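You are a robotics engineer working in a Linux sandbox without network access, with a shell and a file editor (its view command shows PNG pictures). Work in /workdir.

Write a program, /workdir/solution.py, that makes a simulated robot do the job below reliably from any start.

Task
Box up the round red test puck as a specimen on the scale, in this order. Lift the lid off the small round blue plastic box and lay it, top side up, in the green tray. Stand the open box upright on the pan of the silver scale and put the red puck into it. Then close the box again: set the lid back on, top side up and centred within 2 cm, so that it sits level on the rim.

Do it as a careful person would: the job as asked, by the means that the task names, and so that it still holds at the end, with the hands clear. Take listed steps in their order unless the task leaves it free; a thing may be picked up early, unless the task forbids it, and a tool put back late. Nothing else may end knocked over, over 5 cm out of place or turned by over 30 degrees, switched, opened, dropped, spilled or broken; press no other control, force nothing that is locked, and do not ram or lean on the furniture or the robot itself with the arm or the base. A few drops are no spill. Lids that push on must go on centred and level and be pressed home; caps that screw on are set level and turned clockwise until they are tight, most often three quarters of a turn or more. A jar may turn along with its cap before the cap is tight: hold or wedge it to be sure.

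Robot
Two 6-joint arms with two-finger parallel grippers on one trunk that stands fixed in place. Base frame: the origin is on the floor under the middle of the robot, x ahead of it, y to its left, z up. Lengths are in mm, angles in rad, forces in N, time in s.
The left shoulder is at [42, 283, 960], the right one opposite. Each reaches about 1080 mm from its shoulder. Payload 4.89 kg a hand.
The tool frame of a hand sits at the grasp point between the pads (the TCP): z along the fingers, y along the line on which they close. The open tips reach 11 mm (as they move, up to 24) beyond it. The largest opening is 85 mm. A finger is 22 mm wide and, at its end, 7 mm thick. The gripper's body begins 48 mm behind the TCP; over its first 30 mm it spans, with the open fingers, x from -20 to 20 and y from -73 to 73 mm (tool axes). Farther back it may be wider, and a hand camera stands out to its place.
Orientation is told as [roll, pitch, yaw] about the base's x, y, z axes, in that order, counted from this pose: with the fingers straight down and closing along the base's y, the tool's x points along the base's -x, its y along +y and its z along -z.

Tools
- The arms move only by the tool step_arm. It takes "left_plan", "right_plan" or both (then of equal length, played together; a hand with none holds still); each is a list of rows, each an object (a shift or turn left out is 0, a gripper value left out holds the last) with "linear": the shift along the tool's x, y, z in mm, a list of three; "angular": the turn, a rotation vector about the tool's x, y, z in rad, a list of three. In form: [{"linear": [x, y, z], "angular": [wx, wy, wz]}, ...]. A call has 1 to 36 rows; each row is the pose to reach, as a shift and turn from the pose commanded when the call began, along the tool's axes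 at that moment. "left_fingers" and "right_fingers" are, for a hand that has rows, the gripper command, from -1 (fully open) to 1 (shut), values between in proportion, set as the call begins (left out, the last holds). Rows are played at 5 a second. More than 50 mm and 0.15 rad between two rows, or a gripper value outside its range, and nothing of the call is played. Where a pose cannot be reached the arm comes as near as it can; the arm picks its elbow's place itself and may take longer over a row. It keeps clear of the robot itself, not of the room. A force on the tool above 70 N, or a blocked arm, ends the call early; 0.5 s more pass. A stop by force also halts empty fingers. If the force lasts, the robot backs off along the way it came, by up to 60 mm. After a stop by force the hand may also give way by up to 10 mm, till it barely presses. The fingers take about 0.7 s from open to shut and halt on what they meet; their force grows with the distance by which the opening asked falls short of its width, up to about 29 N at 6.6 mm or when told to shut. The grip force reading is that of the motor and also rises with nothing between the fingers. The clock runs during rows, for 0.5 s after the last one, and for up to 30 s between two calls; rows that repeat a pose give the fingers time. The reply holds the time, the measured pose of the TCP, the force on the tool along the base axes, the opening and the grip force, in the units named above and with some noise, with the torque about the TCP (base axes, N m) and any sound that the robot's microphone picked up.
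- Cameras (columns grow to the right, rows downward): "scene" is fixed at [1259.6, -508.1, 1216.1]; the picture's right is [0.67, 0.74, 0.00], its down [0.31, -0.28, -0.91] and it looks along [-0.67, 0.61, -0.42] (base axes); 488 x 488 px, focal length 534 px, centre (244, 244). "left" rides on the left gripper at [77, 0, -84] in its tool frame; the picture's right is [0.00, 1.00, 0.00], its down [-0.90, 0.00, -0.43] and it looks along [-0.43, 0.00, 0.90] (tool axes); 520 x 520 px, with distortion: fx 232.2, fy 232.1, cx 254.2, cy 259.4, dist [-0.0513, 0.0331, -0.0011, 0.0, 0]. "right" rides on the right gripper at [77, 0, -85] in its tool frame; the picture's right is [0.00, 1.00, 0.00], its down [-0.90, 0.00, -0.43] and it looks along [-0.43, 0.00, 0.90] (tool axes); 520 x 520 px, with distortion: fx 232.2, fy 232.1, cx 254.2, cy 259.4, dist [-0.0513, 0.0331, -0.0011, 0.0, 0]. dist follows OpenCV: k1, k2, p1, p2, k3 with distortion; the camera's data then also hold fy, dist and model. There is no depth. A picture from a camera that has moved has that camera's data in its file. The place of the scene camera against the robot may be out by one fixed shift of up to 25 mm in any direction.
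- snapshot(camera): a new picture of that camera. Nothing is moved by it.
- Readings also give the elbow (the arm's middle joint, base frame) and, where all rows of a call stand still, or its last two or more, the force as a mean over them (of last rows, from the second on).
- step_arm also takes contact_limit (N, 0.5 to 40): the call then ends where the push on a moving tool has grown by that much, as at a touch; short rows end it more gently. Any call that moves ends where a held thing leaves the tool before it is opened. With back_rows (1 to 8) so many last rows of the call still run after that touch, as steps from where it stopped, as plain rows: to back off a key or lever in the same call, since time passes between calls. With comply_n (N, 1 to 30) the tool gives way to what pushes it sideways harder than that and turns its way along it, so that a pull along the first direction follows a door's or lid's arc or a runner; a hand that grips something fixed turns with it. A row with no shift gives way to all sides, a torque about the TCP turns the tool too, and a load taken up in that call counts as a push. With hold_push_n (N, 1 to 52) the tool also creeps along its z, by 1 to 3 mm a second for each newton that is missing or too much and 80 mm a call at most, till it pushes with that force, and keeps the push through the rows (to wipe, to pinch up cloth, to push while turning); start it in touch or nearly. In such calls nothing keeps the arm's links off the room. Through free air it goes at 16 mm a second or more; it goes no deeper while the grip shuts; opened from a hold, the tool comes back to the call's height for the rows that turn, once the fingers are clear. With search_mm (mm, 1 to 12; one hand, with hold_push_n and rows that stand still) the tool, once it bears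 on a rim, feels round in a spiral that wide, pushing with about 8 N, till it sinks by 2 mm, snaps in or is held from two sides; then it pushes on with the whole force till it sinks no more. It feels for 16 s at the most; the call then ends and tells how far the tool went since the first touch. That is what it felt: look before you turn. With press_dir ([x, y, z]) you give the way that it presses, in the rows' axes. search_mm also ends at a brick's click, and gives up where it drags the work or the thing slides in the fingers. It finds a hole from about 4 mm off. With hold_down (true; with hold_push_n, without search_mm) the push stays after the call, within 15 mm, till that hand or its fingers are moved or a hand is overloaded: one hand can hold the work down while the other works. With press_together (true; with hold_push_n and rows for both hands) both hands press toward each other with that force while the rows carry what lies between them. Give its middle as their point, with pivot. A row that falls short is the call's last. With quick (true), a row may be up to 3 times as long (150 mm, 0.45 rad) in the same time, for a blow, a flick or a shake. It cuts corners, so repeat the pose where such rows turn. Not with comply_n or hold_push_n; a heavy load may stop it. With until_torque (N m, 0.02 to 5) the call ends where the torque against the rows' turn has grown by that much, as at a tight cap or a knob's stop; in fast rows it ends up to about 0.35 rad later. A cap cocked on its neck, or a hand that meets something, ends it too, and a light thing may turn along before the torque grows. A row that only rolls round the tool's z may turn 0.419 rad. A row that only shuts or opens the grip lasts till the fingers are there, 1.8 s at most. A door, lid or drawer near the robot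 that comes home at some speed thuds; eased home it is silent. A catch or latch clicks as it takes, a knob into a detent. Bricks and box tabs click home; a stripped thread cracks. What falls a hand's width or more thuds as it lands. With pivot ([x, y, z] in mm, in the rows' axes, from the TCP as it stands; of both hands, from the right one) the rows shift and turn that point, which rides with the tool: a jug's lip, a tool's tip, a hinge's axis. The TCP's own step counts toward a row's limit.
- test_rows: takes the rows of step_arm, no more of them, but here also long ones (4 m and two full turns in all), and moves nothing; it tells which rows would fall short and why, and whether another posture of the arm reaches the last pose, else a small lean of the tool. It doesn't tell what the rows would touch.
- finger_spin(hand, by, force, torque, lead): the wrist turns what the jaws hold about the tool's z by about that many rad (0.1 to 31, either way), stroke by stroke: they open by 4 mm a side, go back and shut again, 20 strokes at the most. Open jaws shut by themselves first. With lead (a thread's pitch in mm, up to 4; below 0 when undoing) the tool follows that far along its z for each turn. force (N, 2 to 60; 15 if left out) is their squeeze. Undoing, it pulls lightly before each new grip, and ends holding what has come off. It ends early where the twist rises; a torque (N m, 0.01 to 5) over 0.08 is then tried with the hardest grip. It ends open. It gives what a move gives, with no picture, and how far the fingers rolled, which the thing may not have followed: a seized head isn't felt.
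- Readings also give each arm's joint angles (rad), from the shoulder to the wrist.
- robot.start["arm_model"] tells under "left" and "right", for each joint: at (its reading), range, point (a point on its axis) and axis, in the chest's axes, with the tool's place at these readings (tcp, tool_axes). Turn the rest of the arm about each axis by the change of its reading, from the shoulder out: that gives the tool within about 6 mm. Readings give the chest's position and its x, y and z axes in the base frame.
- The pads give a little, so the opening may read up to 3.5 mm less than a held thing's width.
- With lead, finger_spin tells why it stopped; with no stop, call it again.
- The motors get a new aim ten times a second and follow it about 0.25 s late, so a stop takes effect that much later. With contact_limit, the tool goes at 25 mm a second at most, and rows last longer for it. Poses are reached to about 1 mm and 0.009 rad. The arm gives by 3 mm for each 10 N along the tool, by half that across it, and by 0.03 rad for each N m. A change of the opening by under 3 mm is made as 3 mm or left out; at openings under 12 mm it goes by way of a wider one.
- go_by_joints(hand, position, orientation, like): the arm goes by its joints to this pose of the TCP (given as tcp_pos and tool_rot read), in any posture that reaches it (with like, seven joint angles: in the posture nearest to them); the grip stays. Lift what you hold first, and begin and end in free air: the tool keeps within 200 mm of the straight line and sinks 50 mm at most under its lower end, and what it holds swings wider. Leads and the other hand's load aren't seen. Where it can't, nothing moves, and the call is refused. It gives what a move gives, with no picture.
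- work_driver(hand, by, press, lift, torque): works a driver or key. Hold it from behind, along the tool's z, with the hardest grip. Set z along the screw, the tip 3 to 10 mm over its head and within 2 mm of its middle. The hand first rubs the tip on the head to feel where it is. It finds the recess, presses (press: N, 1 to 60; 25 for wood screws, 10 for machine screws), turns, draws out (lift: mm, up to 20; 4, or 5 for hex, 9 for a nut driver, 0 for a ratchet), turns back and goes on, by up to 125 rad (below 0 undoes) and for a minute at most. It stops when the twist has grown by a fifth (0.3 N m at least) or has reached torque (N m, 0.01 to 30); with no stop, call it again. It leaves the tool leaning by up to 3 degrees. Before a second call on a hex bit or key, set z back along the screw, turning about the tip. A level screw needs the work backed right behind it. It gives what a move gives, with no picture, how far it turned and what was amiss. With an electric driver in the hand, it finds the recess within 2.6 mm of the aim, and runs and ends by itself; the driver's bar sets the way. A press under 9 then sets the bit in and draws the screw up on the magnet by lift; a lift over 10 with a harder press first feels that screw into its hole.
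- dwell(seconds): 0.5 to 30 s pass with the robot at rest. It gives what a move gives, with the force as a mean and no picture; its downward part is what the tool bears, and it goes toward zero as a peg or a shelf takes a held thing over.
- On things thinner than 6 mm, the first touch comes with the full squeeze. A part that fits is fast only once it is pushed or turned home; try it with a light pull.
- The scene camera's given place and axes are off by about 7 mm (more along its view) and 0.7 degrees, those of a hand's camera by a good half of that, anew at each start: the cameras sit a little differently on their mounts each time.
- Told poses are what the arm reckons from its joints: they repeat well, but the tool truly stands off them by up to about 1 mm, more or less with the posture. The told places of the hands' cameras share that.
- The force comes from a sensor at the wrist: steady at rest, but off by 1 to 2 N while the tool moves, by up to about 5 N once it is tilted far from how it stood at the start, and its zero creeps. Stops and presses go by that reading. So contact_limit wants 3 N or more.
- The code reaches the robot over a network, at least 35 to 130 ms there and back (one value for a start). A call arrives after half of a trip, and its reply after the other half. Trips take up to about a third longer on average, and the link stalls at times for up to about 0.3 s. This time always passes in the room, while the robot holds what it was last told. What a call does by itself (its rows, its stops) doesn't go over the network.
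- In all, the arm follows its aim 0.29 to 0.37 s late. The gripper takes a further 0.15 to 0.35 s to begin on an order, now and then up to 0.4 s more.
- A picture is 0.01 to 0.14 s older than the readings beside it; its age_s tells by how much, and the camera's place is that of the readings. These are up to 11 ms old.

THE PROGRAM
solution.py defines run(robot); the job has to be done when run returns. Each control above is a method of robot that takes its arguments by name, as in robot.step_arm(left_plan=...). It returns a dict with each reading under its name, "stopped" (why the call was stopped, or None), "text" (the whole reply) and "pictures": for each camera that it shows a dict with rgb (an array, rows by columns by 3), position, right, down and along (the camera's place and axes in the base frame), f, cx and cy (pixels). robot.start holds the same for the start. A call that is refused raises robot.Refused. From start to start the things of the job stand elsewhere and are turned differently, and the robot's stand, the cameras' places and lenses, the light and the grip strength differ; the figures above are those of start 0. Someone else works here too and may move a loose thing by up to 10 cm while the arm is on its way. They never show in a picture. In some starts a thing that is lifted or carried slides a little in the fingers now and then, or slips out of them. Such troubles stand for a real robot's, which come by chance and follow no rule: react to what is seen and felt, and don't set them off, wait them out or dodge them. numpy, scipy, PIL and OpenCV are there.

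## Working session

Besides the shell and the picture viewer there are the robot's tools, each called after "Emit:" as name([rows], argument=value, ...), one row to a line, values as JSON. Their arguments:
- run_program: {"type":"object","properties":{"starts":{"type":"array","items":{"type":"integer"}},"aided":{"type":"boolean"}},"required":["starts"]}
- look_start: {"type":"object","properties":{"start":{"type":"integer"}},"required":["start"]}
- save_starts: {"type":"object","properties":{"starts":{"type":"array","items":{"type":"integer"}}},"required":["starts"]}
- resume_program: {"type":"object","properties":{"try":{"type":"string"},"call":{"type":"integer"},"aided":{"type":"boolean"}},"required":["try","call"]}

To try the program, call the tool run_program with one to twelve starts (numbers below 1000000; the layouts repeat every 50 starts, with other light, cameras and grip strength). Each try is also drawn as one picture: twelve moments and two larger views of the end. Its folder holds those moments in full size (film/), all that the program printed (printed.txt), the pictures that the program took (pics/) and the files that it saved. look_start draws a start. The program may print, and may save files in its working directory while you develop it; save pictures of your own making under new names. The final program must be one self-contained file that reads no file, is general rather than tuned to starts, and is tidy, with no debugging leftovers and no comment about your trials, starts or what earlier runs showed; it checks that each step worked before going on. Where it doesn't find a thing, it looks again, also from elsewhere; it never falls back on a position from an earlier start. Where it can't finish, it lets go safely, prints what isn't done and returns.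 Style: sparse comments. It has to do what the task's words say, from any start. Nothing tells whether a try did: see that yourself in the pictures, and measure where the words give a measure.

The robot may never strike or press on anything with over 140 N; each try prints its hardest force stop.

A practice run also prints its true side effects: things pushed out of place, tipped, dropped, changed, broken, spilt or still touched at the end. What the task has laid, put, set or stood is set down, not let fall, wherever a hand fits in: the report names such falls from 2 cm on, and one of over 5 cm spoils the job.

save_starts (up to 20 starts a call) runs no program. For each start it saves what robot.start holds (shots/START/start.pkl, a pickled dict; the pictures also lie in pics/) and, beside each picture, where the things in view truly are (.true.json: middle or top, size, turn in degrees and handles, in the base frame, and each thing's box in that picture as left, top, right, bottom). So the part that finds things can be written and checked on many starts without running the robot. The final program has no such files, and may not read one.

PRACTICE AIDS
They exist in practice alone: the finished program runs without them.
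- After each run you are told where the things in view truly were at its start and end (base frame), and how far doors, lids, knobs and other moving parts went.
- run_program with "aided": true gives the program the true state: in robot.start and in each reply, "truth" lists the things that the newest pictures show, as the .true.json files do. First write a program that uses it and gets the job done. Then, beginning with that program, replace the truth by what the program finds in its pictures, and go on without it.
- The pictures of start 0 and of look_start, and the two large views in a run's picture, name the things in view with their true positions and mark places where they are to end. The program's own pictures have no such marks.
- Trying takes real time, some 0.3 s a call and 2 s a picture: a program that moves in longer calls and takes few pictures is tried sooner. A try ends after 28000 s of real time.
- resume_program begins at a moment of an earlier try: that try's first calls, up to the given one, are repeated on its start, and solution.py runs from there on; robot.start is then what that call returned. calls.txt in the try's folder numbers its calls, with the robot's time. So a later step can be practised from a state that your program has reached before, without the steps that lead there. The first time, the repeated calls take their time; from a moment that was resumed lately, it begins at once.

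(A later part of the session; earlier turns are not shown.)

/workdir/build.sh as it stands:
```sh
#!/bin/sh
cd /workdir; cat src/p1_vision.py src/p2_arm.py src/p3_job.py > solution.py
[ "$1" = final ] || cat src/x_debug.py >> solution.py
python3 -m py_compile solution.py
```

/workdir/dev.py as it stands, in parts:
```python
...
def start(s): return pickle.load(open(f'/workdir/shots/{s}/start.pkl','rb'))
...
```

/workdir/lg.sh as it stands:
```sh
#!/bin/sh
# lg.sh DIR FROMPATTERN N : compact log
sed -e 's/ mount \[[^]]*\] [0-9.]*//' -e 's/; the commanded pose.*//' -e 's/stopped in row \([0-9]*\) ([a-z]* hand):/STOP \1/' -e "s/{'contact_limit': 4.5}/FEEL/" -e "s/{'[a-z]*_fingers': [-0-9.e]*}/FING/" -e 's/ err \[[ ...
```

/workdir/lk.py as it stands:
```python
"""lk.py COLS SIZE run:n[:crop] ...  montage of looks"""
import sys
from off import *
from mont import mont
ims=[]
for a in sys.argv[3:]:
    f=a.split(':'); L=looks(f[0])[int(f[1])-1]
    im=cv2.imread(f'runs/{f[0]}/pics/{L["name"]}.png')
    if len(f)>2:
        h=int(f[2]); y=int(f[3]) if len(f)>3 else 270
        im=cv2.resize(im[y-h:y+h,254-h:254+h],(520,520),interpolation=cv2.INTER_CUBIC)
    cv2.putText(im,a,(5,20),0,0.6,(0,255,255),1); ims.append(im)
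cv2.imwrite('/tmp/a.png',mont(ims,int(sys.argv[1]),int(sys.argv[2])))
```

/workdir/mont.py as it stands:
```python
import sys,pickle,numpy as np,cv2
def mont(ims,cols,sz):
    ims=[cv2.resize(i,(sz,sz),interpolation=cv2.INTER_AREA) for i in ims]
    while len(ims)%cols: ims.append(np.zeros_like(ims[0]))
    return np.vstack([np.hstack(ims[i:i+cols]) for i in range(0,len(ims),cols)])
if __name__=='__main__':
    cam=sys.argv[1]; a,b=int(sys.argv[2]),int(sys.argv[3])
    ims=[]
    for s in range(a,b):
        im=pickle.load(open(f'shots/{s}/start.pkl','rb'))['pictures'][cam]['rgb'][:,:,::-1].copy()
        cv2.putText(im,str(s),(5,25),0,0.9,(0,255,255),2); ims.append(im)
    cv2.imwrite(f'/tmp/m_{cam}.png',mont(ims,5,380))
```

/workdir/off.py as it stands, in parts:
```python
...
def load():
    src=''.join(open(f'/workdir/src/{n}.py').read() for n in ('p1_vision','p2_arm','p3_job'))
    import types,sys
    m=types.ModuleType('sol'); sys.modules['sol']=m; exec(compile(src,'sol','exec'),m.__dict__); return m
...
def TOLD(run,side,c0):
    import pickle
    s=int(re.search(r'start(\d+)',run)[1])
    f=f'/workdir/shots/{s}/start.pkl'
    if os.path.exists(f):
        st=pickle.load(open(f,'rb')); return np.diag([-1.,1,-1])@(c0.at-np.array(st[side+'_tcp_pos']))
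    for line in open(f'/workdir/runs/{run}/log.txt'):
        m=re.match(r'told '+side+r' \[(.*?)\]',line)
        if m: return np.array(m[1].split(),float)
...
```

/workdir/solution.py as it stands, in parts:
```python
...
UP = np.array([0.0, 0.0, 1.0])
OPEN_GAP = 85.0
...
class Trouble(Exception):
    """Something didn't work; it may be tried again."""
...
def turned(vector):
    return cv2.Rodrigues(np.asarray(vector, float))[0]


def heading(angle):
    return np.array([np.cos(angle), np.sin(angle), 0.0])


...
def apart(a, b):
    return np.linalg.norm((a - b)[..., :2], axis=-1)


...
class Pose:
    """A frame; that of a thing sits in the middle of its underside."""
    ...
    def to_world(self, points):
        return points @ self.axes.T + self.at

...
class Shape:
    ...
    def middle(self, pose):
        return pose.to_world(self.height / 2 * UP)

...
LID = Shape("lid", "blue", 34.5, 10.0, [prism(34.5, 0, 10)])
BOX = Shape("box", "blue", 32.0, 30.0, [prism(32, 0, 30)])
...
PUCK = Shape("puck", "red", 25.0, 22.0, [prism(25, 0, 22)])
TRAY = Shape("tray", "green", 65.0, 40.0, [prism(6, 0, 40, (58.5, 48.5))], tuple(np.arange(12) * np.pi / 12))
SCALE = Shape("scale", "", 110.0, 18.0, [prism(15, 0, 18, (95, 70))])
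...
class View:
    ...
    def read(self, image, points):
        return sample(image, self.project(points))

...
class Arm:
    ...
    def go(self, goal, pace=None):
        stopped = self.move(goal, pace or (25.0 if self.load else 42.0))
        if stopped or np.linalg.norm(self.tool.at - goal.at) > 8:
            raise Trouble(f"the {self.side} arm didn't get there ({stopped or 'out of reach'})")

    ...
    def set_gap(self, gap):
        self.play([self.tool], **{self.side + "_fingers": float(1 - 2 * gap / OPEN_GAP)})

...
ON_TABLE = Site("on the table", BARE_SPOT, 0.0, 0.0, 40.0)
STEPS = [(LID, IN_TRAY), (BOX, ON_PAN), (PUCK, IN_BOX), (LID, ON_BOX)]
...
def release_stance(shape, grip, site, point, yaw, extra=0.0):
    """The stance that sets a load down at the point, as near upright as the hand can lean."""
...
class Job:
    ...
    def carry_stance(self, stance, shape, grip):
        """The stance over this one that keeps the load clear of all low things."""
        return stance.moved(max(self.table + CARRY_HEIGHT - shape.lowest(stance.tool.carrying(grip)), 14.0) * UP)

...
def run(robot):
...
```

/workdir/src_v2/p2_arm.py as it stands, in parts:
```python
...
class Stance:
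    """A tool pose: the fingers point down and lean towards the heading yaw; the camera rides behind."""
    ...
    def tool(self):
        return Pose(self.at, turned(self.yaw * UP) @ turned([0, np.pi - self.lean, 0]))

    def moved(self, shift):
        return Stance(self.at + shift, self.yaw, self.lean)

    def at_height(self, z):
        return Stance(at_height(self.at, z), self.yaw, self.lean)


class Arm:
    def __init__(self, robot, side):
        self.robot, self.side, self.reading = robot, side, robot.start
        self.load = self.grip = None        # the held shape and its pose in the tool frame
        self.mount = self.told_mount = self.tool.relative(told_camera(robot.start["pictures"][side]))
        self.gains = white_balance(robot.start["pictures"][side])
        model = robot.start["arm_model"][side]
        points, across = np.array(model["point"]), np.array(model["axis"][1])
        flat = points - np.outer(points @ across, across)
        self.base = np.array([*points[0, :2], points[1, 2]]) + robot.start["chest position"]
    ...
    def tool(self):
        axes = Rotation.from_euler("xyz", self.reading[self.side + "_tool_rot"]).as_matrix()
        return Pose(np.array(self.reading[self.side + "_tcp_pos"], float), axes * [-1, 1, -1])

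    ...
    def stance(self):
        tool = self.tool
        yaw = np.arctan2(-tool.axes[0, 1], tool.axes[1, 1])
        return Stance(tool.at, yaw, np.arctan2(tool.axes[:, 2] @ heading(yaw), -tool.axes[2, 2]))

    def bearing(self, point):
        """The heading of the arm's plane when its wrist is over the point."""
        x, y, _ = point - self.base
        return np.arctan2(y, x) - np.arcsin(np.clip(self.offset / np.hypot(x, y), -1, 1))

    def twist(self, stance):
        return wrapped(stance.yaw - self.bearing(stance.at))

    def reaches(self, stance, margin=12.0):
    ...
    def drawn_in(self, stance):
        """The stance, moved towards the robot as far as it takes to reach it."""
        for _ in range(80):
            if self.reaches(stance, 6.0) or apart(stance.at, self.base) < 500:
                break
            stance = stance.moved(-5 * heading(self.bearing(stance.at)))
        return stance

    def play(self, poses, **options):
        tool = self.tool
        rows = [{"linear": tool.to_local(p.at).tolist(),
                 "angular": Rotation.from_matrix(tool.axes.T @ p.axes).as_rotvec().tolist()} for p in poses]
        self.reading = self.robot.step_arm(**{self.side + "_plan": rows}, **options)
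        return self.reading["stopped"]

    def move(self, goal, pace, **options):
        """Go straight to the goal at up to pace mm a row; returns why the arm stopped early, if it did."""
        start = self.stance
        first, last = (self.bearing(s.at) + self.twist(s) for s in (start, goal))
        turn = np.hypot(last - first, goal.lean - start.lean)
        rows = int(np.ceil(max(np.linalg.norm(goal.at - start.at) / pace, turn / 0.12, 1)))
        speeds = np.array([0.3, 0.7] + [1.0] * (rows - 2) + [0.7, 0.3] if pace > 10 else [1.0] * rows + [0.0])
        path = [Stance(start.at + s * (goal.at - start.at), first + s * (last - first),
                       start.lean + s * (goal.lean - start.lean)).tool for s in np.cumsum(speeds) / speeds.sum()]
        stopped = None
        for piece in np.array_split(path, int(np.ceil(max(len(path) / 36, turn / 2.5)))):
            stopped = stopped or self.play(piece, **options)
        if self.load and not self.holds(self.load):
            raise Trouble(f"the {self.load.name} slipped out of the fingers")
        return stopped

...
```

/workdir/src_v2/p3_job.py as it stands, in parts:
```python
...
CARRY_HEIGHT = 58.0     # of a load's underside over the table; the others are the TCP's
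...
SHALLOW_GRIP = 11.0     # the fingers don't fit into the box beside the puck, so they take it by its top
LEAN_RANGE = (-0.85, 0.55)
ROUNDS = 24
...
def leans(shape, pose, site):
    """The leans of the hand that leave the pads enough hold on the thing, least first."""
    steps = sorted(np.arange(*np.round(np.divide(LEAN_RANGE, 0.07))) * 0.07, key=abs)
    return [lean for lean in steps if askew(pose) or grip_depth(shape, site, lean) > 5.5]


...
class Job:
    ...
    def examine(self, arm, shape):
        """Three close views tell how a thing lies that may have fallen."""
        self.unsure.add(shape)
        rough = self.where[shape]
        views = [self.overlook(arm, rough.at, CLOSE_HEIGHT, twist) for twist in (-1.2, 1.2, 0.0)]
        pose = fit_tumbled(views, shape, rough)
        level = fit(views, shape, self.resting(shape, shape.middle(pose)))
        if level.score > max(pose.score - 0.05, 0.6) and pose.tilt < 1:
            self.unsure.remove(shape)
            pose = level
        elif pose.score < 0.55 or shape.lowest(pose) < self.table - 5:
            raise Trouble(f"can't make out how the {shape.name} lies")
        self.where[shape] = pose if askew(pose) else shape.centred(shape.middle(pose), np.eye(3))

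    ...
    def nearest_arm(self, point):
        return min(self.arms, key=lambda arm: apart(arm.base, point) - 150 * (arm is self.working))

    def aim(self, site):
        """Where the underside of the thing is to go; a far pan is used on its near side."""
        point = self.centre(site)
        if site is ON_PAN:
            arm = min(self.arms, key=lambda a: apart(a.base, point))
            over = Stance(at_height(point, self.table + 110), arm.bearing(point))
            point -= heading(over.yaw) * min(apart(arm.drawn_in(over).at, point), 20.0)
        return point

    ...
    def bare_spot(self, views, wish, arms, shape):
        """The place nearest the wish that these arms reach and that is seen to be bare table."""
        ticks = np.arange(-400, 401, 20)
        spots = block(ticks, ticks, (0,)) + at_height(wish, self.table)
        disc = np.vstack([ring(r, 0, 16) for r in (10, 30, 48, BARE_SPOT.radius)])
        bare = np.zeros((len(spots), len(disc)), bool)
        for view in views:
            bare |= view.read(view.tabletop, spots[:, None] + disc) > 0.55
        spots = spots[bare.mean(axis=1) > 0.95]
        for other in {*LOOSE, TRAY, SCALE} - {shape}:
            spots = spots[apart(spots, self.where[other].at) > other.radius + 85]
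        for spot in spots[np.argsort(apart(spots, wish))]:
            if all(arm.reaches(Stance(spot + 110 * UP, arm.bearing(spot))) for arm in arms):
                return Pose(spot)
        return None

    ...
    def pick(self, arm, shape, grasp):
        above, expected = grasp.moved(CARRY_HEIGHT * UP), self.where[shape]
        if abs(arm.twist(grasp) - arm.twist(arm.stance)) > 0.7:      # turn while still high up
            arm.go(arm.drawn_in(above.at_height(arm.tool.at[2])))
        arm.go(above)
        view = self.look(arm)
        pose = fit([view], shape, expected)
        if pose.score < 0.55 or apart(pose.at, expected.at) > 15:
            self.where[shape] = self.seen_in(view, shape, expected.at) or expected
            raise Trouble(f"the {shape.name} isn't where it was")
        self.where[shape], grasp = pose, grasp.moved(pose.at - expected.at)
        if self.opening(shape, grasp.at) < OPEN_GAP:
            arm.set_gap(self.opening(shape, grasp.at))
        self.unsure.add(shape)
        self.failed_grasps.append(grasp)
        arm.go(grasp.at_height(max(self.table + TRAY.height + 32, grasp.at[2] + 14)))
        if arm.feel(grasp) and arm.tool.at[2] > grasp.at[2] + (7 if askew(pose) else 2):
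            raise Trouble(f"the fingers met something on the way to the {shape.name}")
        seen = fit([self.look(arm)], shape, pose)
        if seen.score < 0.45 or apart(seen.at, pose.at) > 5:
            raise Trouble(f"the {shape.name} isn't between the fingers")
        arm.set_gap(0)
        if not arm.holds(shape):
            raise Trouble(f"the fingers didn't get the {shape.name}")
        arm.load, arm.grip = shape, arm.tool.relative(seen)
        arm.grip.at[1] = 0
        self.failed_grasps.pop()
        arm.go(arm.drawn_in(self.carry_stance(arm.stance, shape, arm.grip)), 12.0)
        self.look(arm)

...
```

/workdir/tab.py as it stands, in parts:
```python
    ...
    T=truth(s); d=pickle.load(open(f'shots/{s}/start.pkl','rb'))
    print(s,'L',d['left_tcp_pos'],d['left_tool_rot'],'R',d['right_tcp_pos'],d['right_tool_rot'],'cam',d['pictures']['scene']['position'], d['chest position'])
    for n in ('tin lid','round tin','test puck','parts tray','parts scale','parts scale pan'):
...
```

```bash
cd /workdir; python3 - <<'EOF'
p='src/p2_arm.py'; s=open(p).read()
s=s.replace('''class Arm:
''','''def swing_and_yaw(tool):
    """The level rotation vector that swings the fingers from straight down, and the yaw that remains."""
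    normal = np.cross(tool.axes[:, 2], UP)
    swing = normal / np.sinc(np.arccos(np.clip(-tool.axes[2, 2], -1, 1)) / np.pi)
    level = turned(-swing) @ tool.axes
    return swing, np.arctan2(-level[0, 1], level[1, 1])


class Arm:
''',1)
old=s[s.index("        tool = self.tool\n        yaw = np.arctan2(-tool.axes[0, 1]"):s.index("    def bearing")]
s=s.replace(old,'''        swing, yaw = swing_and_yaw(self.tool)
        return Stance(self.tool.at, yaw, swing @ heading(yaw - np.pi / 2))

''')
old=s[s.index("        start = self.stance\n"):s.index("        if self.load and not self.holds")]
s=s.replace(old,'''        def key(tool):
            swing, yaw = swing_and_yaw(tool)
            return np.array([*tool.at, *swing, self.bearing(tool.at) + self.twist(Stance(tool.at, yaw))])

        first, last = key(self.tool), key(goal.tool)
        turn = np.linalg.norm((last - first)[3:])
        rows = int(np.ceil(max(np.linalg.norm((last - first)[:3]) / pace, turn / 0.12, 1)))
        speeds = np.array([0.3, 0.7] + [1.0] * (rows - 2) + [0.7, 0.3] if pace > 10 else [1.0] * rows + [0.0])
        keys = first + np.outer(np.cumsum(speeds) / speeds.sum(), last - first)
        path = [Pose(k[:3], turned(k[3:6]) @ Stance(k[:3], k[6]).tool.axes) for k in keys]
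        stopped = None
        for piece in np.array_split(path, int(np.ceil(max(len(path) / 36, turn / 2.5)))):
            stopped = stopped or self.play(piece, **options)
''')
open(p,'w').write(s)

p='src/p3_job.py'; s=open(p).read()
s=s.replace("LEAN_RANGE = (-0.85, 0.55)","LEAN_RANGE = (-0.84, 0.63)")
s=s.replace("steps = sorted(np.arange(*np.round(np.divide(LEAN_RANGE, 0.07))) * 0.07, key=abs)","steps = sorted(np.linspace(*LEAN_RANGE, 22), key=abs)")
s=s.replace('''        self.unsure.add(shape)
        self.failed_grasps.append(grasp)
''','''        self.unsure.add(shape)
''')
s=s.replace('''        above, expected = grasp.moved(CARRY_HEIGHT * UP), self.where[shape]
''','''        above, expected = grasp.moved(CARRY_HEIGHT * UP), self.where[shape]
        self.failed_grasps.append(grasp)        # till it has worked
''')
s=s.replace('''        if level.score > max(pose.score - 0.05, 0.6) and pose.tilt < 1:
''','''        as_low = shape.middle(pose)[2] < shape.middle(level)[2] + 3
        if level.score > max(pose.score - (0.12 if as_low else 0.02), 0.6) and pose.tilt < 1:
''')
s=s.replace('''        return min(self.arms, key=lambda arm: apart(arm.base, point) - 150 * (arm is self.working))
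''','''        """The arm at work if it gets about over the point, else the nearer one."""
        if self.working and self.shortfall(self.working, point) < 40:
            return self.working
        return min(self.arms, key=lambda arm: apart(arm.base, point))

    def shortfall(self, arm, point):
        """By how much an upright hand fails to get over the point."""
        return apart(arm.drawn_in(Stance(point, arm.bearing(point)).at_height(self.table + 110)).at, point)
''')
s=s.replace('''            over = Stance(at_height(point, self.table + 110), arm.bearing(point))
            point -= heading(over.yaw) * min(apart(arm.drawn_in(over).at, point), 20.0)
''','''            point -= heading(arm.bearing(point)) * min(self.shortfall(arm, point), 20.0)
''')
s=s.replace("if all(arm.reaches(Stance(spot + 110 * UP, arm.bearing(spot))) for arm in arms):","if not any(self.shortfall(arm, spot) for arm in arms):")
open(p,'w').write(s)
EOF
./build.sh final; python3 - <<'EOF'
import solution as S, numpy as np
for yaw,lean in [(0.3,0.4),(-2.5,-0.6),(1,0),(3,0.2)]:
    st=S.Stance(np.zeros(3),yaw,lean); sw,y=S.swing_and_yaw(st.tool)
    print(y, sw@S.heading(y-np.pi/2), np.abs(S.turned(sw)@S.Stance(np.zeros(3),y).tool.axes-st.tool.axes).max())
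print(S.leans(S.PUCK,S.Pose(np.zeros(3)),S.IN_BOX))
EOF
sed -n '/def drawn_in/,/return stance/p' solution.py; cat runs/003_start0/solution.py | grep -n "truth" | head
```

```text
0.3 0.4 1.6653345369377348e-16
-2.5 -0.5999999999999999 4.440892098500626e-16
1.0 1.2246467991473532e-16 0.0
3.0 0.2000000000000003 1.1102230246251565e-16
[np.float64(-1.1102230246251565e-16), np.float64(0.06999999999999995), np.float64(-0.07000000000000006), np.float64(0.1399999999999999), np.float64(-0.14), np.float64(0.20999999999999985), np.float64(-0.21000000000000008), np.float64(0.2799999999999999), np.float64(-0.28), np.float64(0.35), np.float64(-0.35000000000000003), np.float64(0.4199999999999998), np.float64(-0.42000000000000004), np.float64(0.4899999999999999), np.float64(-0.49)]
    def drawn_in(self, stance):
        """The stance, moved towards the robot as far as it takes to reach it."""
        for _ in range(80):
            if self.reaches(stance, 6.0) or apart(stance.at, self.base) < 500:
                break
            stance = stance.moved(-5 * heading(self.bearing(stance.at)))
        return stance
24:    T={t['name']:t for t in robot.start['truth']}
```

```bash
cd /workdir; cat > mkh.py <<'EOF'
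"""mkh.py: debug build plus a practice harness that lets loads go at awkward places"""
import sys, pickle, subprocess
from scen import SCEN
subprocess.run(['./build.sh'])
table={tuple(round(v) for v in pickle.load(open(f'shots/{s}/start.pkl','rb'))['left_tcp_pos']):sc for s,sc in SCEN.items()}
open('solution.py','a').write('''

def _harness(TABLE):
    todo, truth = {}, {}
    init, put, examine, look = Job.__init__, Job.put, Job.examine, Arm.look
    names = {LID: 'tin lid', BOX: 'round tin', PUCK: 'test puck'}
    def h_init(j, robot):
        init(j, robot)
        key = min(TABLE, key=lambda k: np.linalg.norm(np.subtract(k, robot.start['left_tcp_pos'])))
        todo.update(TABLE[key])
    def h_look(a, picture=None):
        if picture is None:
            r = a.robot.snapshot(camera=a.side); picture = r['pictures'][a.side]
            truth.update({t['name']: t for t in r.get('truth', [])})
        return look(a, picture)
    def h_put(j, arm, site):
        step = next((i for i, s in enumerate(STEPS) if s[0] is arm.load and s[1] is site), None)
        if step not in todo:
            return put(j, arm, site)
        name, u, v = todo.pop(step)
        marker = {'tray': TRAY, 'scale': SCALE, 'box': BOX, 'puck': PUCK, 'lid': LID}[name]
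        point = at_height(j.where[marker].to_world(np.array([u, v, 0.0])), j.table)
        rel = release_stance(arm.load, arm.grip, ON_TABLE, point, arm.bearing(point) + arm.twist(arm.stance))
        over = j.carry_stance(rel, arm.load, arm.grip)
        if site.marker is BOX and name == 'box':
            over = over.moved(4 * UP)
        arm.go(arm.drawn_in(over))
        _say('HARNESS drops', arm.load.name, 'at', name, u, v)
        arm.set_gap(OPEN_GAP)
        raise Trouble('harness drop')
    def h_examine(j, arm, shape):
        try:
            examine(j, arm, shape)
        finally:
            t = truth.get(names[shape], {})
            _say('  TRUTH', t.get('centre'), 'est', shape.middle(j.where[shape]).round(1))
    Job.__init__, Job.put, Job.examine, Arm.look = h_init, h_put, h_examine, h_look


_harness(%r)
''' % table)
EOF
cat > scen.py <<'EOF'
SCEN={
25:{0:('tray',78,0),1:('scale',0,-95),2:('box',22,0),3:('box',38,0)},
26:{0:('tray',48,0),1:('tray',0,62),2:('box',0,33),3:('tray',25,15)},
27:{0:('tray',26,16),1:('scale',0,-88),2:('box',-14,0),3:('scale',0,-95)},
28:{0:('box',45,0),1:('tray',45,0),2:('tray',58,0),3:('box',0,-52)},
}
EOF
python3 mkh.py; python3 -m py_compile solution.py; python3 -c "
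import pickle;s=pickle.load(open('shots/25/start.pkl','rb'));print(s.get('truth',[None])[0])"; head -c 600 shots/25/pics/000_scene.true.json
```

```text
None
{"time_s": 0.0, "things": [{"name": "tin lid", "centre": [757.0, -92.0, 795.0], "size": [69.0, 69.0, 10.0], "yaw": -45.0, "tilt": 0, "foot_top_z": [790.0, 800.0], "box": [242, 306, 292, 329]}, {"name": "parts tray", "centre": [436.0, 57.0, 780.0], "size": [130.0, 110.0, 40.0], "yaw": -150.0, "tilt": 0, "foot_top_z": [760.0, 800.0], "box": [97, 257, 175, 296]}, {"name": "round tin", "centre": [757.0, -92.0, 775.0], "size": [64.0, 64.0, 30.0], "yaw": -45.0, "tilt": 0, "foot_top_z": [760.0, 790.0], "box": [244, 324, 290, 350]}, {"name": "parts scale pan", "top": [786.0, 201.0, 778.0], "size": [14
```

Emit:
run_program(starts=[25,26,27,28], aided=true)

```text
start 25: the program ran to its end; ended at 1450 s after 886 calls; force stops 0; side effects: none; picture: runs/009_start25/film.png
truly, at the start (base frame, mm): tin lid middle [757.0, -92.0, 795.0], turned -45.0 degrees; parts tray middle [436.0, 57.0, 780.0], turned -150.0 degrees; round tin middle [757.0, -92.0, 775.0], turned -45.0 degrees; parts scale pan top [786.0, 201.0, 778.0], turned -42.0 degrees; test puck middle [985.0, -186.0, 772.0], turned 172.0 degrees; phone middle [636.0, 354.0, 764.0], turned -33.0 degrees; parts scale middle [774.0, 187.0, 769.0], turned -42.0 degrees; charging pad middle [771.0, 502.0, 764.0], turned -45.0 degrees; pad cord middle [887.0, 387.0, 762.0]; parts scale tare button middle [758.0, 87.0, 779.0], slid to -0.0 (shut 0.0, open 2.0); usb plug middle [1010.0, 334.0, 764.0], turned 174.0 degrees
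truly, at the end (base frame, mm): tin lid middle [496.0, 216.0, 765.0], turned -111.0 degrees; parts tray middle [436.0, 56.0, 780.0], turned -150.0 degrees; round tin middle [757.0, -92.0, 775.0], turned -45.0 degrees; parts scale pan top [786.0, 201.0, 778.0], turned -42.0 degrees; test puck middle [985.0, -186.0, 772.0], turned 172.0 degrees; phone middle [636.0, 354.0, 764.0], turned -33.0 degrees; charging pad middle [771.0, 502.0, 764.0], turned -45.0 degrees
truly, parts that move: parts scale tare button slides from 0 (shut) to 2 (open) mm: -0 at the start, -0 to -0 on the way, -0 at the end; brass insert slides from 0 (shut) to 5 (open) mm: 0 at the start, 0 to 0 on the way, 0 at the end; green charger prongs turns from 0 (shut) to 90 (open) degrees: 0 at the start, 0 to 0 on the way, 0 at the end; orange charger prongs turns from 0 (shut) to 90 (open) degrees: 0 at the start, 0 to 0 on the way, 0 at the end
Trying again: harness drop.
Not done: lid in the tray, box on the pan, puck in the box, lid on the box.

start 26: the program ran to its end; ended at 907 s after 626 calls; force stops 0; side effects: tray green was pushed out of place; blue tin lid was dropped, not set down; tray green was dropped, not set down; picture: runs/009_start26/film.png
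truly, at the start (base frame, mm): tin lid middle [757.0, -92.0, 795.0], turned -45.0 degrees; parts tray middle [461.0, 93.0, 780.0], turned 169.0 degrees; round tin middle [757.0, -92.0, 775.0], turned -45.0 degrees; parts scale pan top [786.0, 201.0, 778.0], turned -42.0 degrees; test puck middle [1003.0, -353.0, 772.0], turned 62.0 degrees; parts scale middle [774.0, 187.0, 769.0], turned -42.0 degrees; parts scale tare button middle [758.0, 87.0, 779.0], slid to -0.0 (shut 0.0, open 2.0); phone middle [636.0, 354.0, 764.0], turned -33.0 degrees; pad cord middle [887.0, 387.0, 762.0]; charging pad middle [771.0, 502.0, 764.0], turned -45.0 degrees; usb charger middle [1001.0, 117.0, 775.0], turned -25.0 degrees
truly, at the end (base frame, mm): tin lid middle [444.0, 445.0, 9.0], turned -132.0 degrees; parts tray middle [450.0, 442.0, 20.0], turned -146.0 degrees; round tin middle [757.0, -91.0, 775.0], turned -45.0 degrees; parts scale pan top [786.0, 201.0, 778.0], turned -42.0 degrees; test puck middle [1003.0, -353.0, 772.0], turned 62.0 degrees; phone middle [636.0, 354.0, 764.0], turned -33.0 degrees; charging pad middle [771.0, 502.0, 764.0], turned -45.0 degrees
truly, parts that move: parts scale tare button slides from 0 (shut) to 2 (open) mm: -0 at the start, -0 to -0 on the way, -0 at the end; brass insert slides from 0 (shut) to 5 (open) mm: 0 at the start, 0 to 0 on the way, 0 at the end; green charger prongs turns from 0 (shut) to 90 (open) degrees: 0 at the start, 0 to 0 on the way, 0 at the end; orange charger prongs turns from 0 (shut) to 90 (open) degrees: 0 at the start, 0 to 0 on the way, 0 at the end; outlet switch turns from -12 (shut) to 12 (open) degrees: -12 at the start, -12 to -12 on the way, -12 at the end; left case latch turns from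 0 (shut) to 80 (open) degrees: 0 at the start, 0 to 0 on the way, 0 at the end
Trying again: harness drop.
Trying again: the fingers met something on the way to the lid.
Trying again: the tray is nowhere to be seen.
Trying again: no good view of the tray.
Trying again: no good view of the tray.
Trying again: no good view of the tray.
Trying again: no good view of the tray.
Trying again: the tray is nowhere to be seen.
Trying again: the tray is nowhere to be seen.
Trying again: no good view of the tray.
Trying again: the tray is nowhere to be seen.
Trying again: the tray is nowhere to be seen.
Trying again: the tray is nowhere to be seen.
Trying again: the tray is nowhere to be seen.
Trying again: the tray is nowhere to be seen.
Trying again: the tray is nowhere to be seen.
Trying again: the tray is nowhere to be seen.
Trying again: the tray is nowhere to be seen.
Trying again: the tray is nowhere to be seen.
Trying again: the tray is nowhere to be seen.
Trying again: the tray is nowhere to be seen.
Trying again: the tray is nowhere to be seen.
Trying again: the tray is nowhere to be seen.
Not done: lid in the tray, box on the pan, puck in the box, lid on the box.

start 27: the program ran to its end; ended at 455 s after 279 calls; force stops 0; side effects: none; picture: runs/009_start27/film.png
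truly, at the start (base frame, mm): tin lid middle [686.0, -92.0, 795.0], turned -45.0 degrees; parts tray middle [427.0, -65.0, 780.0], turned -57.0 degrees; round tin middle [686.0, -92.0, 775.0], turned -45.0 degrees; parts scale pan top [716.0, 201.0, 778.0], turned -42.0 degrees; test puck middle [731.0, -222.0, 772.0], turned 148.0 degrees; brass insert middle [731.0, -222.0, 781.0], slid to 0.0 (shut 0.0, open 5.0); phone middle [566.0, 354.0, 764.0], turned -33.0 degrees; parts scale middle [703.0, 188.0, 769.0], turned -42.0 degrees; parts scale tare button middle [687.0, 87.0, 779.0], slid to -0.0 (shut 0.0, open 2.0); left case latch middle [1051.0, -283.0, 894.0], turned to 0.0 degrees (shut 0.0, open 80.0); charging pad middle [700.0, 502.0, 764.0], turned -45.0 degrees; pad cord middle [816.0, 388.0, 762.0]
truly, at the end (base frame, mm): tin lid middle [721.0, 197.0, 813.0], turned 53.0 degrees; parts tray middle [427.0, -65.0, 780.0], turned -57.0 degrees; round tin middle [721.0, 197.0, 793.0], turned 66.0 degrees; parts scale pan top [716.0, 201.0, 778.0], turned -42.0 degrees; phone middle [566.0, 354.0, 764.0], turned -33.0 degrees; charging pad middle [700.0, 502.0, 764.0], turned -45.0 degrees; parts scale middle [703.0, 188.0, 769.0], turned -42.0 degrees
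truly, parts that move: brass insert slides from 0 (shut) to 5 (open) mm: 0 at the start, 0 to 0 on the way, 0 at the end; parts scale tare button slides from 0 (shut) to 2 (open) mm: -0 at the start, -0 to -0 on the way, -0 at the end; left case latch turns from 0 (shut) to 80 (open) degrees: 0 at the start, 0 to 0 on the way, 0 at the end; green charger prongs turns from 0 (shut) to 90 (open) degrees: 0 at the start, 0 to 0 on the way, 0 at the end; orange charger prongs turns from 0 (shut) to 90 (open) degrees: 0 at the start, 0 to 0 on the way, 0 at the end; outlet switch turns from -12 (shut) to 12 (open) degrees: -12 at the start, -12 to -12 on the way, -12 at the end; carrying handle turns from 0 (shut) to 90 (open) degrees: 0 at the start, 0 to 0 on the way, 0 at the end
Trying again: harness drop.
Trying again: can't line the lid up on the table.
Trying again: harness drop.
Trying again: can't line the box up on the table.
Trying again: harness drop.
Trying again: harness drop.
Done: the puck is boxed up on the scale.

start 28: the program ran to its end; ended at 696 s after 387 calls; force stops 0; side effects: blue tin tipped; picture: runs/009_start28/film.png
truly, at the start (base frame, mm): tin lid middle [757.0, -92.0, 795.0], turned -45.0 degrees; parts tray middle [591.0, -144.0, 780.0], turned 103.0 degrees; round tin middle [757.0, -92.0, 775.0], turned -45.0 degrees; parts scale pan top [786.0, 201.0, 778.0], turned -42.0 degrees; test puck middle [764.0, -317.0, 772.0], turned 21.0 degrees; parts scale middle [774.0, 187.0, 769.0], turned -42.0 degrees; phone middle [636.0, 354.0, 764.0], turned -33.0 degrees; parts scale tare button middle [758.0, 87.0, 779.0], slid to -0.0 (shut 0.0, open 2.0); brass insert middle [764.0, -317.0, 781.0], slid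 to 0.0 (shut 0.0, open 5.0); pad cord middle [887.0, 387.0, 762.0]; charging pad middle [771.0, 502.0, 764.0], turned -45.0 degrees; usb charger middle [1001.0, 117.0, 775.0], turned -25.0 degrees; usb plug middle [1010.0, 334.0, 764.0], turned 174.0 degrees
truly, at the end (base frame, mm): tin lid middle [371.0, 123.0, 765.0], turned -99.0 degrees; parts tray middle [591.0, -145.0, 780.0], turned 103.0 degrees; round tin middle [506.0, 318.0, 775.0], turned -111.0 degrees; parts scale pan top [786.0, 201.0, 778.0], turned -42.0 degrees; test puck middle [764.0, -317.0, 772.0], turned 21.0 degrees
truly, parts that move: parts scale tare button slides from 0 (shut) to 2 (open) mm: -0 at the start, -0 to -0 on the way, -0 at the end; brass insert slides from 0 (shut) to 5 (open) mm: 0 at the start, 0 to 0 on the way, 0 at the end; left case latch turns from 0 (shut) to 80 (open) degrees: 0 at the start, 0 to 0 on the way, 0 at the end; green charger prongs turns from 0 (shut) to 90 (open) degrees: 0 at the start, 0 to 0 on the way, 0 at the end; orange charger prongs turns from 0 (shut) to 90 (open) degrees: 0 at the start, 0 to 0 on the way, 0 at the end; outlet switch turns from -12 (shut) to 12 (open) degrees: -12 at the start, -12 to -12 on the way, -12 at the end
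Trying again: harness drop.
Trying again: harness drop.
Trying again: the fingers met something on the way to the lid.
Trying again: the fingers met something on the way to the lid.
Trying again: the fingers met something on the way to the lid.
Trying again: the fingers met something on the way to the lid.
Trying again: the lid isn't where it was.
Trying again: the fingers met something on the way to the lid.
Trying again: the fingers met something on the way to the lid.
Trying again: the fingers met something on the way to the lid.
Trying again: the lid isn't where it was.
Trying again: the fingers met something on the way to the lid.
Trying again: can't line the lid up on the table.
Trying again: can't make out how the box lies.
Trying again: can't make out how the box lies.
Trying again: can't make out how the box lies.
Trying again: can't make out how the box lies.
Trying again: can't make out how the box lies.
Trying again: can't make out how the box lies.
Trying again: can't make out how the box lies.
Trying again: can't make out how the box lies.
Trying again: no good view of the box.
Not done: box on the pan, puck in the box, lid on the box.
```

```bash
cd /workdir; ./lg.sh 009_start26 "HARNESS" 75 | cut -c1-140
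```

```text
HARNESS drops lid at tray 48 0
 l t37.6 -> [415.1 101.1 834.3] yaw -0.31 lean 0.01 gap 84.9 F [0.4, -0.4, -0.9] FING 
!! transfer harness drop
 l t40.3 -> [414.9 101.1 844. ] yaw -0.31 lean 0.01 gap 84.9 F [0.3, 0.0, -1.1] 
>> transfer lid in the tray
 l t42.1 -> [461.6 93.1 949.8] yaw -0.41 lean 0.00 gap 84.9 F [0.0, -0.3, -1.3] 
 look 10 left 
 seen tray [461.8 93. 761. ] tilt 0.00 s 1.00
 l t43.9 -> [415.8 101.6 949.7] yaw -0.45 lean 0.00 gap 84.9 F [-0.2, -0.4, -1.2] 
 look 11 left 
 seen lid None
 glimpsed lid [482.5 91.4 771.5] tilt 0.00 s 0.00
>> examine left lid
 l t47.5 -> [482.5 91.2 889.4] yaw -1.61 lean 0.00 gap 84.9 F [0.5, -0.1, -0.8] 
 look 12 left 
 l t52.8 -> [482.1 91.3 889.2] yaw 0.79 lean -0.00 gap 84.9 F [0.6, 0.2, -1.1] 
 look 13 left 
 l t56.2 -> [482.2 91.3 890.2] yaw -0.41 lean 0.00 gap 84.9 F [0.1, -0.2, -1.2] 
 look 14 left 
 tumbled lid [484.5 90.4 766.6] tilt 0.08 s 1.00 [ 0.07 -0.04 1. ]
 fit examine lid [486. 89.6 761.5] tilt 0.00 s 0.78
 examined lid [484.5 90.4 766.6] tilt 0.08 s 1.00 axis [ 0.07 -0.04 1. ] unsure
 TRUTH [485.0, 90.0, 769.0] est [484.9 90.2 771.6]
 route left twist -0.06 lean -0.07 on the table clear -8.2 pan [0.7 0.8 0. ]
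>> drag left lid 
 l t58.7 -> [484.9 89.8 868.3] yaw -0.41 lean 0.00 gap 84.9 F [-0.2, -0.3, -0.2] 
 l t60.7 -> [484.8 89.8 868.4] yaw -0.41 lean 0.00 gap 0.0 F [0.8, 0.2, -0.7] FING 
 l t67.2 -> [485. 90.3 789.7] yaw -0.41 lean -0.00 gap 0.0 F [0.1, -0.1, 1.2] FEEL STOP 29 touch
 l t69.8 -> [461.8 93.3 789.6] yaw -0.41 lean 0.00 gap 0.0 F [0.5, 0.2, 5.2] {'hold_push_n': 3.0} 
 l t71.4 -> [461.3 93.4 842.9] yaw -0.41 lean 0.00 gap 0.0 F [0.4, 0.2, -1.0] 
 l t73.3 -> [461.4 93.4 843.3] yaw -0.41 lean 0.00 gap 84.9 F [0.2, 0.0, -0.7] FING 
>> transfer lid in the tray
 l t75.1 -> [461.8 92.7 949.4] yaw -0.42 lean -0.00 gap 84.9 F [0.5, 0.1, -1.3] 
 look 15 left 
 seen tray [461.6 93.1 761.3] tilt 0.00 s 1.00
 l t76.9 -> [461.9 92.6 949.2] yaw -0.42 lean -0.00 gap 84.9 F [0.4, 0.0, -1.4] 
 look 16 left 
 seen lid None
 glimpsed lid [460. 94.1 771.5] tilt 0.00 s 0.00
>> examine left lid
 l t80.5 -> [460.8 94.6 889.2] yaw -1.62 lean 0.00 gap 84.9 F [-0.1, 0.7, -0.9] 
 look 17 left 
 l t86.0 -> [459.3 93.8 890.3] yaw 0.78 lean 0.01 gap 84.9 F [0.5, 0.2, -0.5] 
 look 18 left 
 l t89.6 -> [460.2 94.1 889.4] yaw -0.42 lean -0.00 gap 84.9 F [0.1, -0.2, 0.0] 
 look 19 left 
 tumbled lid [462.8 93. 766.7] tilt 0.08 s 0.99 [ 0.08 -0.03 1. ]
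 fit examine lid [464.5 92.3 761.5] tilt 0.00 s 0.78
 examined lid [462.8 93. 766.7] tilt 0.08 s 0.99 axis [ 0.08 -0.03 1. ] unsure
 TRUTH [463.0, 93.0, 769.0] est [463.2 92.9 771.7]
 route left twist 0.03 lean -0.00 on the table clear -7.5 pan [0.7 0.8 0. ]
>> pick left lid 
 l t92.2 -> [463.2 93. 839.9] yaw -0.39 lean 0.00 gap 84.9 F [0.3, -0.4, -1.1] 
 look 20 left 
 fit pick lid [463.2 93. 766.7] tilt 0.08 s 1.00
 l t93.8 -> [463.1 92.9 840. ] yaw -0.39 lean 0.00 gap 78.0 F [0.7, -0.3, -1.2] FING 
 l t95.4 -> [463.6 93.2 831.4] yaw -0.39 lean -0.00 gap 78.0 F [0.2, -0.3, -0.3] 
 l t97.6 -> [464.5 92.9 803.6] yaw -0.39 lean -0.00 gap 76.8 F [0.5, -0.3, -2.0] FEEL STOP 8 touch
!! pick the fingers met something on the way to the lid
!! transfer the fingers met something on the way to the lid
 l t99.1 -> [463.9 93. 844.9] yaw -0.39 lean 0.00 gap 76.8 F [0.1, -0.4, -1.7] 
 l t100.5 -> [463.9 93. 844.5] yaw -0.39 lean 0.00 gap 84.9 F [0.0, -0.3, -1.8] FING 
>> transfer lid in the tray
 l t102.3 -> [461.5 93.2 950.2] yaw -0.42 lean -0.00 gap 84.9 F [0.2, -1.0, -1.0] 
 look 21 left 
 seen tray None
>> search tray
 l t105.3 -> [ 462.1 93.5 1049.7] yaw 0.38 lean 0.00 gap 84.9 F [-0.1, -0.8, -2.5] 
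 look 22 left 
 seen tray None
 seen tray None
 l t108.9 -> [ 540. 419.7 1048.7] yaw 0.29 lean -0.00 gap 84.9 F [-0.1, 0.1, -1.6] 
 look 23 left 
 seen tray None
 l t112.2 -> [ 392.8 75.4 1049.2] yaw -0.52 lean -0.00 gap 84.9 F [0.2, -0.7, -1.8] 
```

```bash
cd /workdir; ./lg.sh 009_start25 "HARNESS" 130 | grep -v "^ [lr] t\|^ look [0-9]* [a-z]* $" | cut -c1-140; grep "examined\|TRUTH" runs/009_start25/log.txt | head -20 | cut -c1-130
```

```text
HARNESS drops lid at tray 78 0
!! transfer harness drop
>> transfer lid in the tray
 seen tray [435.2 55.5 761.1] tilt 0.00 s 1.00
 seen lid [560.3 125.9 760.2] tilt 0.00 s 1.00
>> examine left lid
 tumbled lid [559.5 126.3 762.7] tilt 0.06 s 1.00 [ 0.05 -0.03 1. ]
 fit examine lid [560.2 126.1 760.2] tilt 0.00 s 0.98
 examined lid [560.2 126.1 760.2] tilt 0.00 s 0.00 axis [0. 0. 1.] 
 TRUTH [560.0, 127.0, 765.0] est [560.2 126.1 765.2]
 route left twist 0.00 lean -0.00 in the tray clear 9.0 pan [0.6 0.7 0. ]
>> pick left lid 
 fit pick lid [560.4 125.7 760.2] tilt 0.00 s 1.00
 fit pick lid [560.3 126.3 760.2] tilt 0.00 s 0.96
 look 17 left grip [ 0.3 0. 17.9] lean -0.000 s 0.96
>> put left in the tray
 look 18 left grip [ 0.3 0. 17.9] lean -0.000 s 0.96
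 fit sight tray [435.8 56.2 761.1] tilt 0.00 s 1.00
 sight in the tray [435.8 56.2 761.1] tilt 0.00 s 1.00
 look 19 left grip [ 0.3 0. 17.9] lean -0.000 s 0.96
 fit line_up tray [435.6 55.4 761.1] tilt 0.00 s 1.00
>> check left lid in the tray
 seen lid None
 glimpsed lid [432.4 54.8 772.2] tilt 0.00 s 0.00
>> examine left lid
 tumbled lid [435. 56.8 768. ] tilt 0.08 s 1.00 [ 0.07 -0.04 1. ]
 fit examine lid [436.2 55.4 762.2] tilt 0.00 s 0.74
 examined lid [435.3 56.6 768. ] tilt 0.00 s 0.00 axis [0. 0. 1.] unsure
 TRUTH [435.0, 57.0, 769.0] est [435.3 56.6 773. ]
 seen tray [435.8 55.1 760.3] tilt 0.00 s 1.00
>> transfer lid in the tray
 seen tray [435.4 55.8 761.4] tilt 0.00 s 1.00
 seen lid None
 glimpsed lid [432.8 54.5 772.2] tilt 0.00 s 0.00
>> examine left lid
 tumbled lid [435. 57. 767.6] tilt 0.08 s 1.00 [ 0.06 -0.04 1. ]
 fit examine lid [436.1 55.8 762.2] tilt 0.00 s 0.76
 examined lid [435.3 56.8 767.6] tilt 0.00 s 0.00 axis [0. 0. 1.] unsure
 TRUTH [435.0, 57.0, 769.0] est [435.3 56.8 772.6]
 route left twist 0.14 lean -0.00 in the tray clear 6.5 pan [0.6 0.7 0. ]
>> pick left lid 
 fit pick lid [434.4 57.1 767.6] tilt 0.00 s 0.85
 fit pick lid [434.1 58.6 767.6] tilt 0.00 s 0.73
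 look 31 left grip [-1.2 -0.2 20.9] lean -0.008 s 0.97
>> put left in the tray
 look 32 left grip [-1.2 -0.2 20.9] lean -0.008 s 0.97
 fit sight tray [435.9 56.3 761.4] tilt 0.00 s 1.00
 sight in the tray [435.9 56.3 761.4] tilt 0.00 s 1.00
 look 33 left grip [-1.2 -0.2 20.9] lean -0.008 s 0.97
 fit line_up tray [435.7 55.7 761.4] tilt 0.00 s 1.00
>> check left lid in the tray
 seen lid None
 glimpsed lid [433.1 53.4 772.2] tilt 0.00 s 0.00
>> examine left lid
 tumbled lid [435.5 56.3 767.7] tilt 0.07 s 1.00 [ 0.06 -0.04 1. ]
 fit examine lid [436.6 55. 762.2] tilt 0.00 s 0.76
 examined lid [435.8 56.1 767.7] tilt 0.00 s 0.00 axis [0. 0. 1.] unsure
 TRUTH [436.0, 56.0, 769.0] est [435.8 56.1 772.7]
 seen tray [435.7 55.4 760.5] tilt 0.00 s 1.00
  examined lid [560.2 126.1 760.2] tilt 0.00 s 0.00 axis [0. 0. 1.] 
  TRUTH [560.0, 127.0, 765.0] est [560.2 126.1 765.2]
  examined lid [435.3  56.6 768. ] tilt 0.00 s 0.00 axis [0. 0. 1.] unsure
  TRUTH [435.0, 57.0, 769.0] est [435.3  56.6 773. ]
  examined lid [435.3  56.8 767.6] tilt 0.00 s 0.00 axis [0. 0. 1.] unsure
  TRUTH [435.0, 57.0, 769.0] est [435.3  56.8 772.6]
  examined lid [435.8  56.1 767.7] tilt 0.00 s 0.00 axis [0. 0. 1.] unsure
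  TRUTH [436.0, 56.0, 769.0] est [435.8  56.1 772.7]
  examined lid [435.9  55.9 767.4] tilt 0.00 s 0.00 axis [0. 0. 1.] unsure
  TRUTH [436.0, 56.0, 769.0] est [435.9  55.9 772.4]
  examined lid [435.9  56.1 767.5] tilt 0.00 s 0.00 axis [0. 0. 1.] unsure
  TRUTH [436.0, 56.0, 769.0] est [435.9  56.1 772.5]
  examined lid [435.8  56.  767.6] tilt 0.00 s 0.00 axis [0. 0. 1.] unsure
  TRUTH [436.0, 56.0, 769.0] est [435.8  56.  772.6]
  examined lid [436.   56.  767.3] tilt 0.00 s 0.00 axis [0. 0. 1.] unsure
  TRUTH [436.0, 56.0, 769.0] est [436.   56.  772.3]
  examined lid [436.   56.  767.3] tilt 0.00 s 0.00 axis [0. 0. 1.] unsure
  TRUTH [436.0, 56.0, 769.0] est [436.   56.  772.3]
  examined lid [436.5  55.7 767.4] tilt 0.00 s 0.00 axis [0. 0. 1.] unsure
  TRUTH [437.0, 56.0, 769.0] est [436.5  55.7 772.4]
```

```bash
cd /workdir; python3 lk.py 4 400 009_start25:11:110:250 009_start25:14:130:270 009_start25:20:110:250 009_start25:23:130:270 009_start26:11:130:250 009_start26:14:130:270 009_start26:20 009_start26:21
```

```text
(no output)
```

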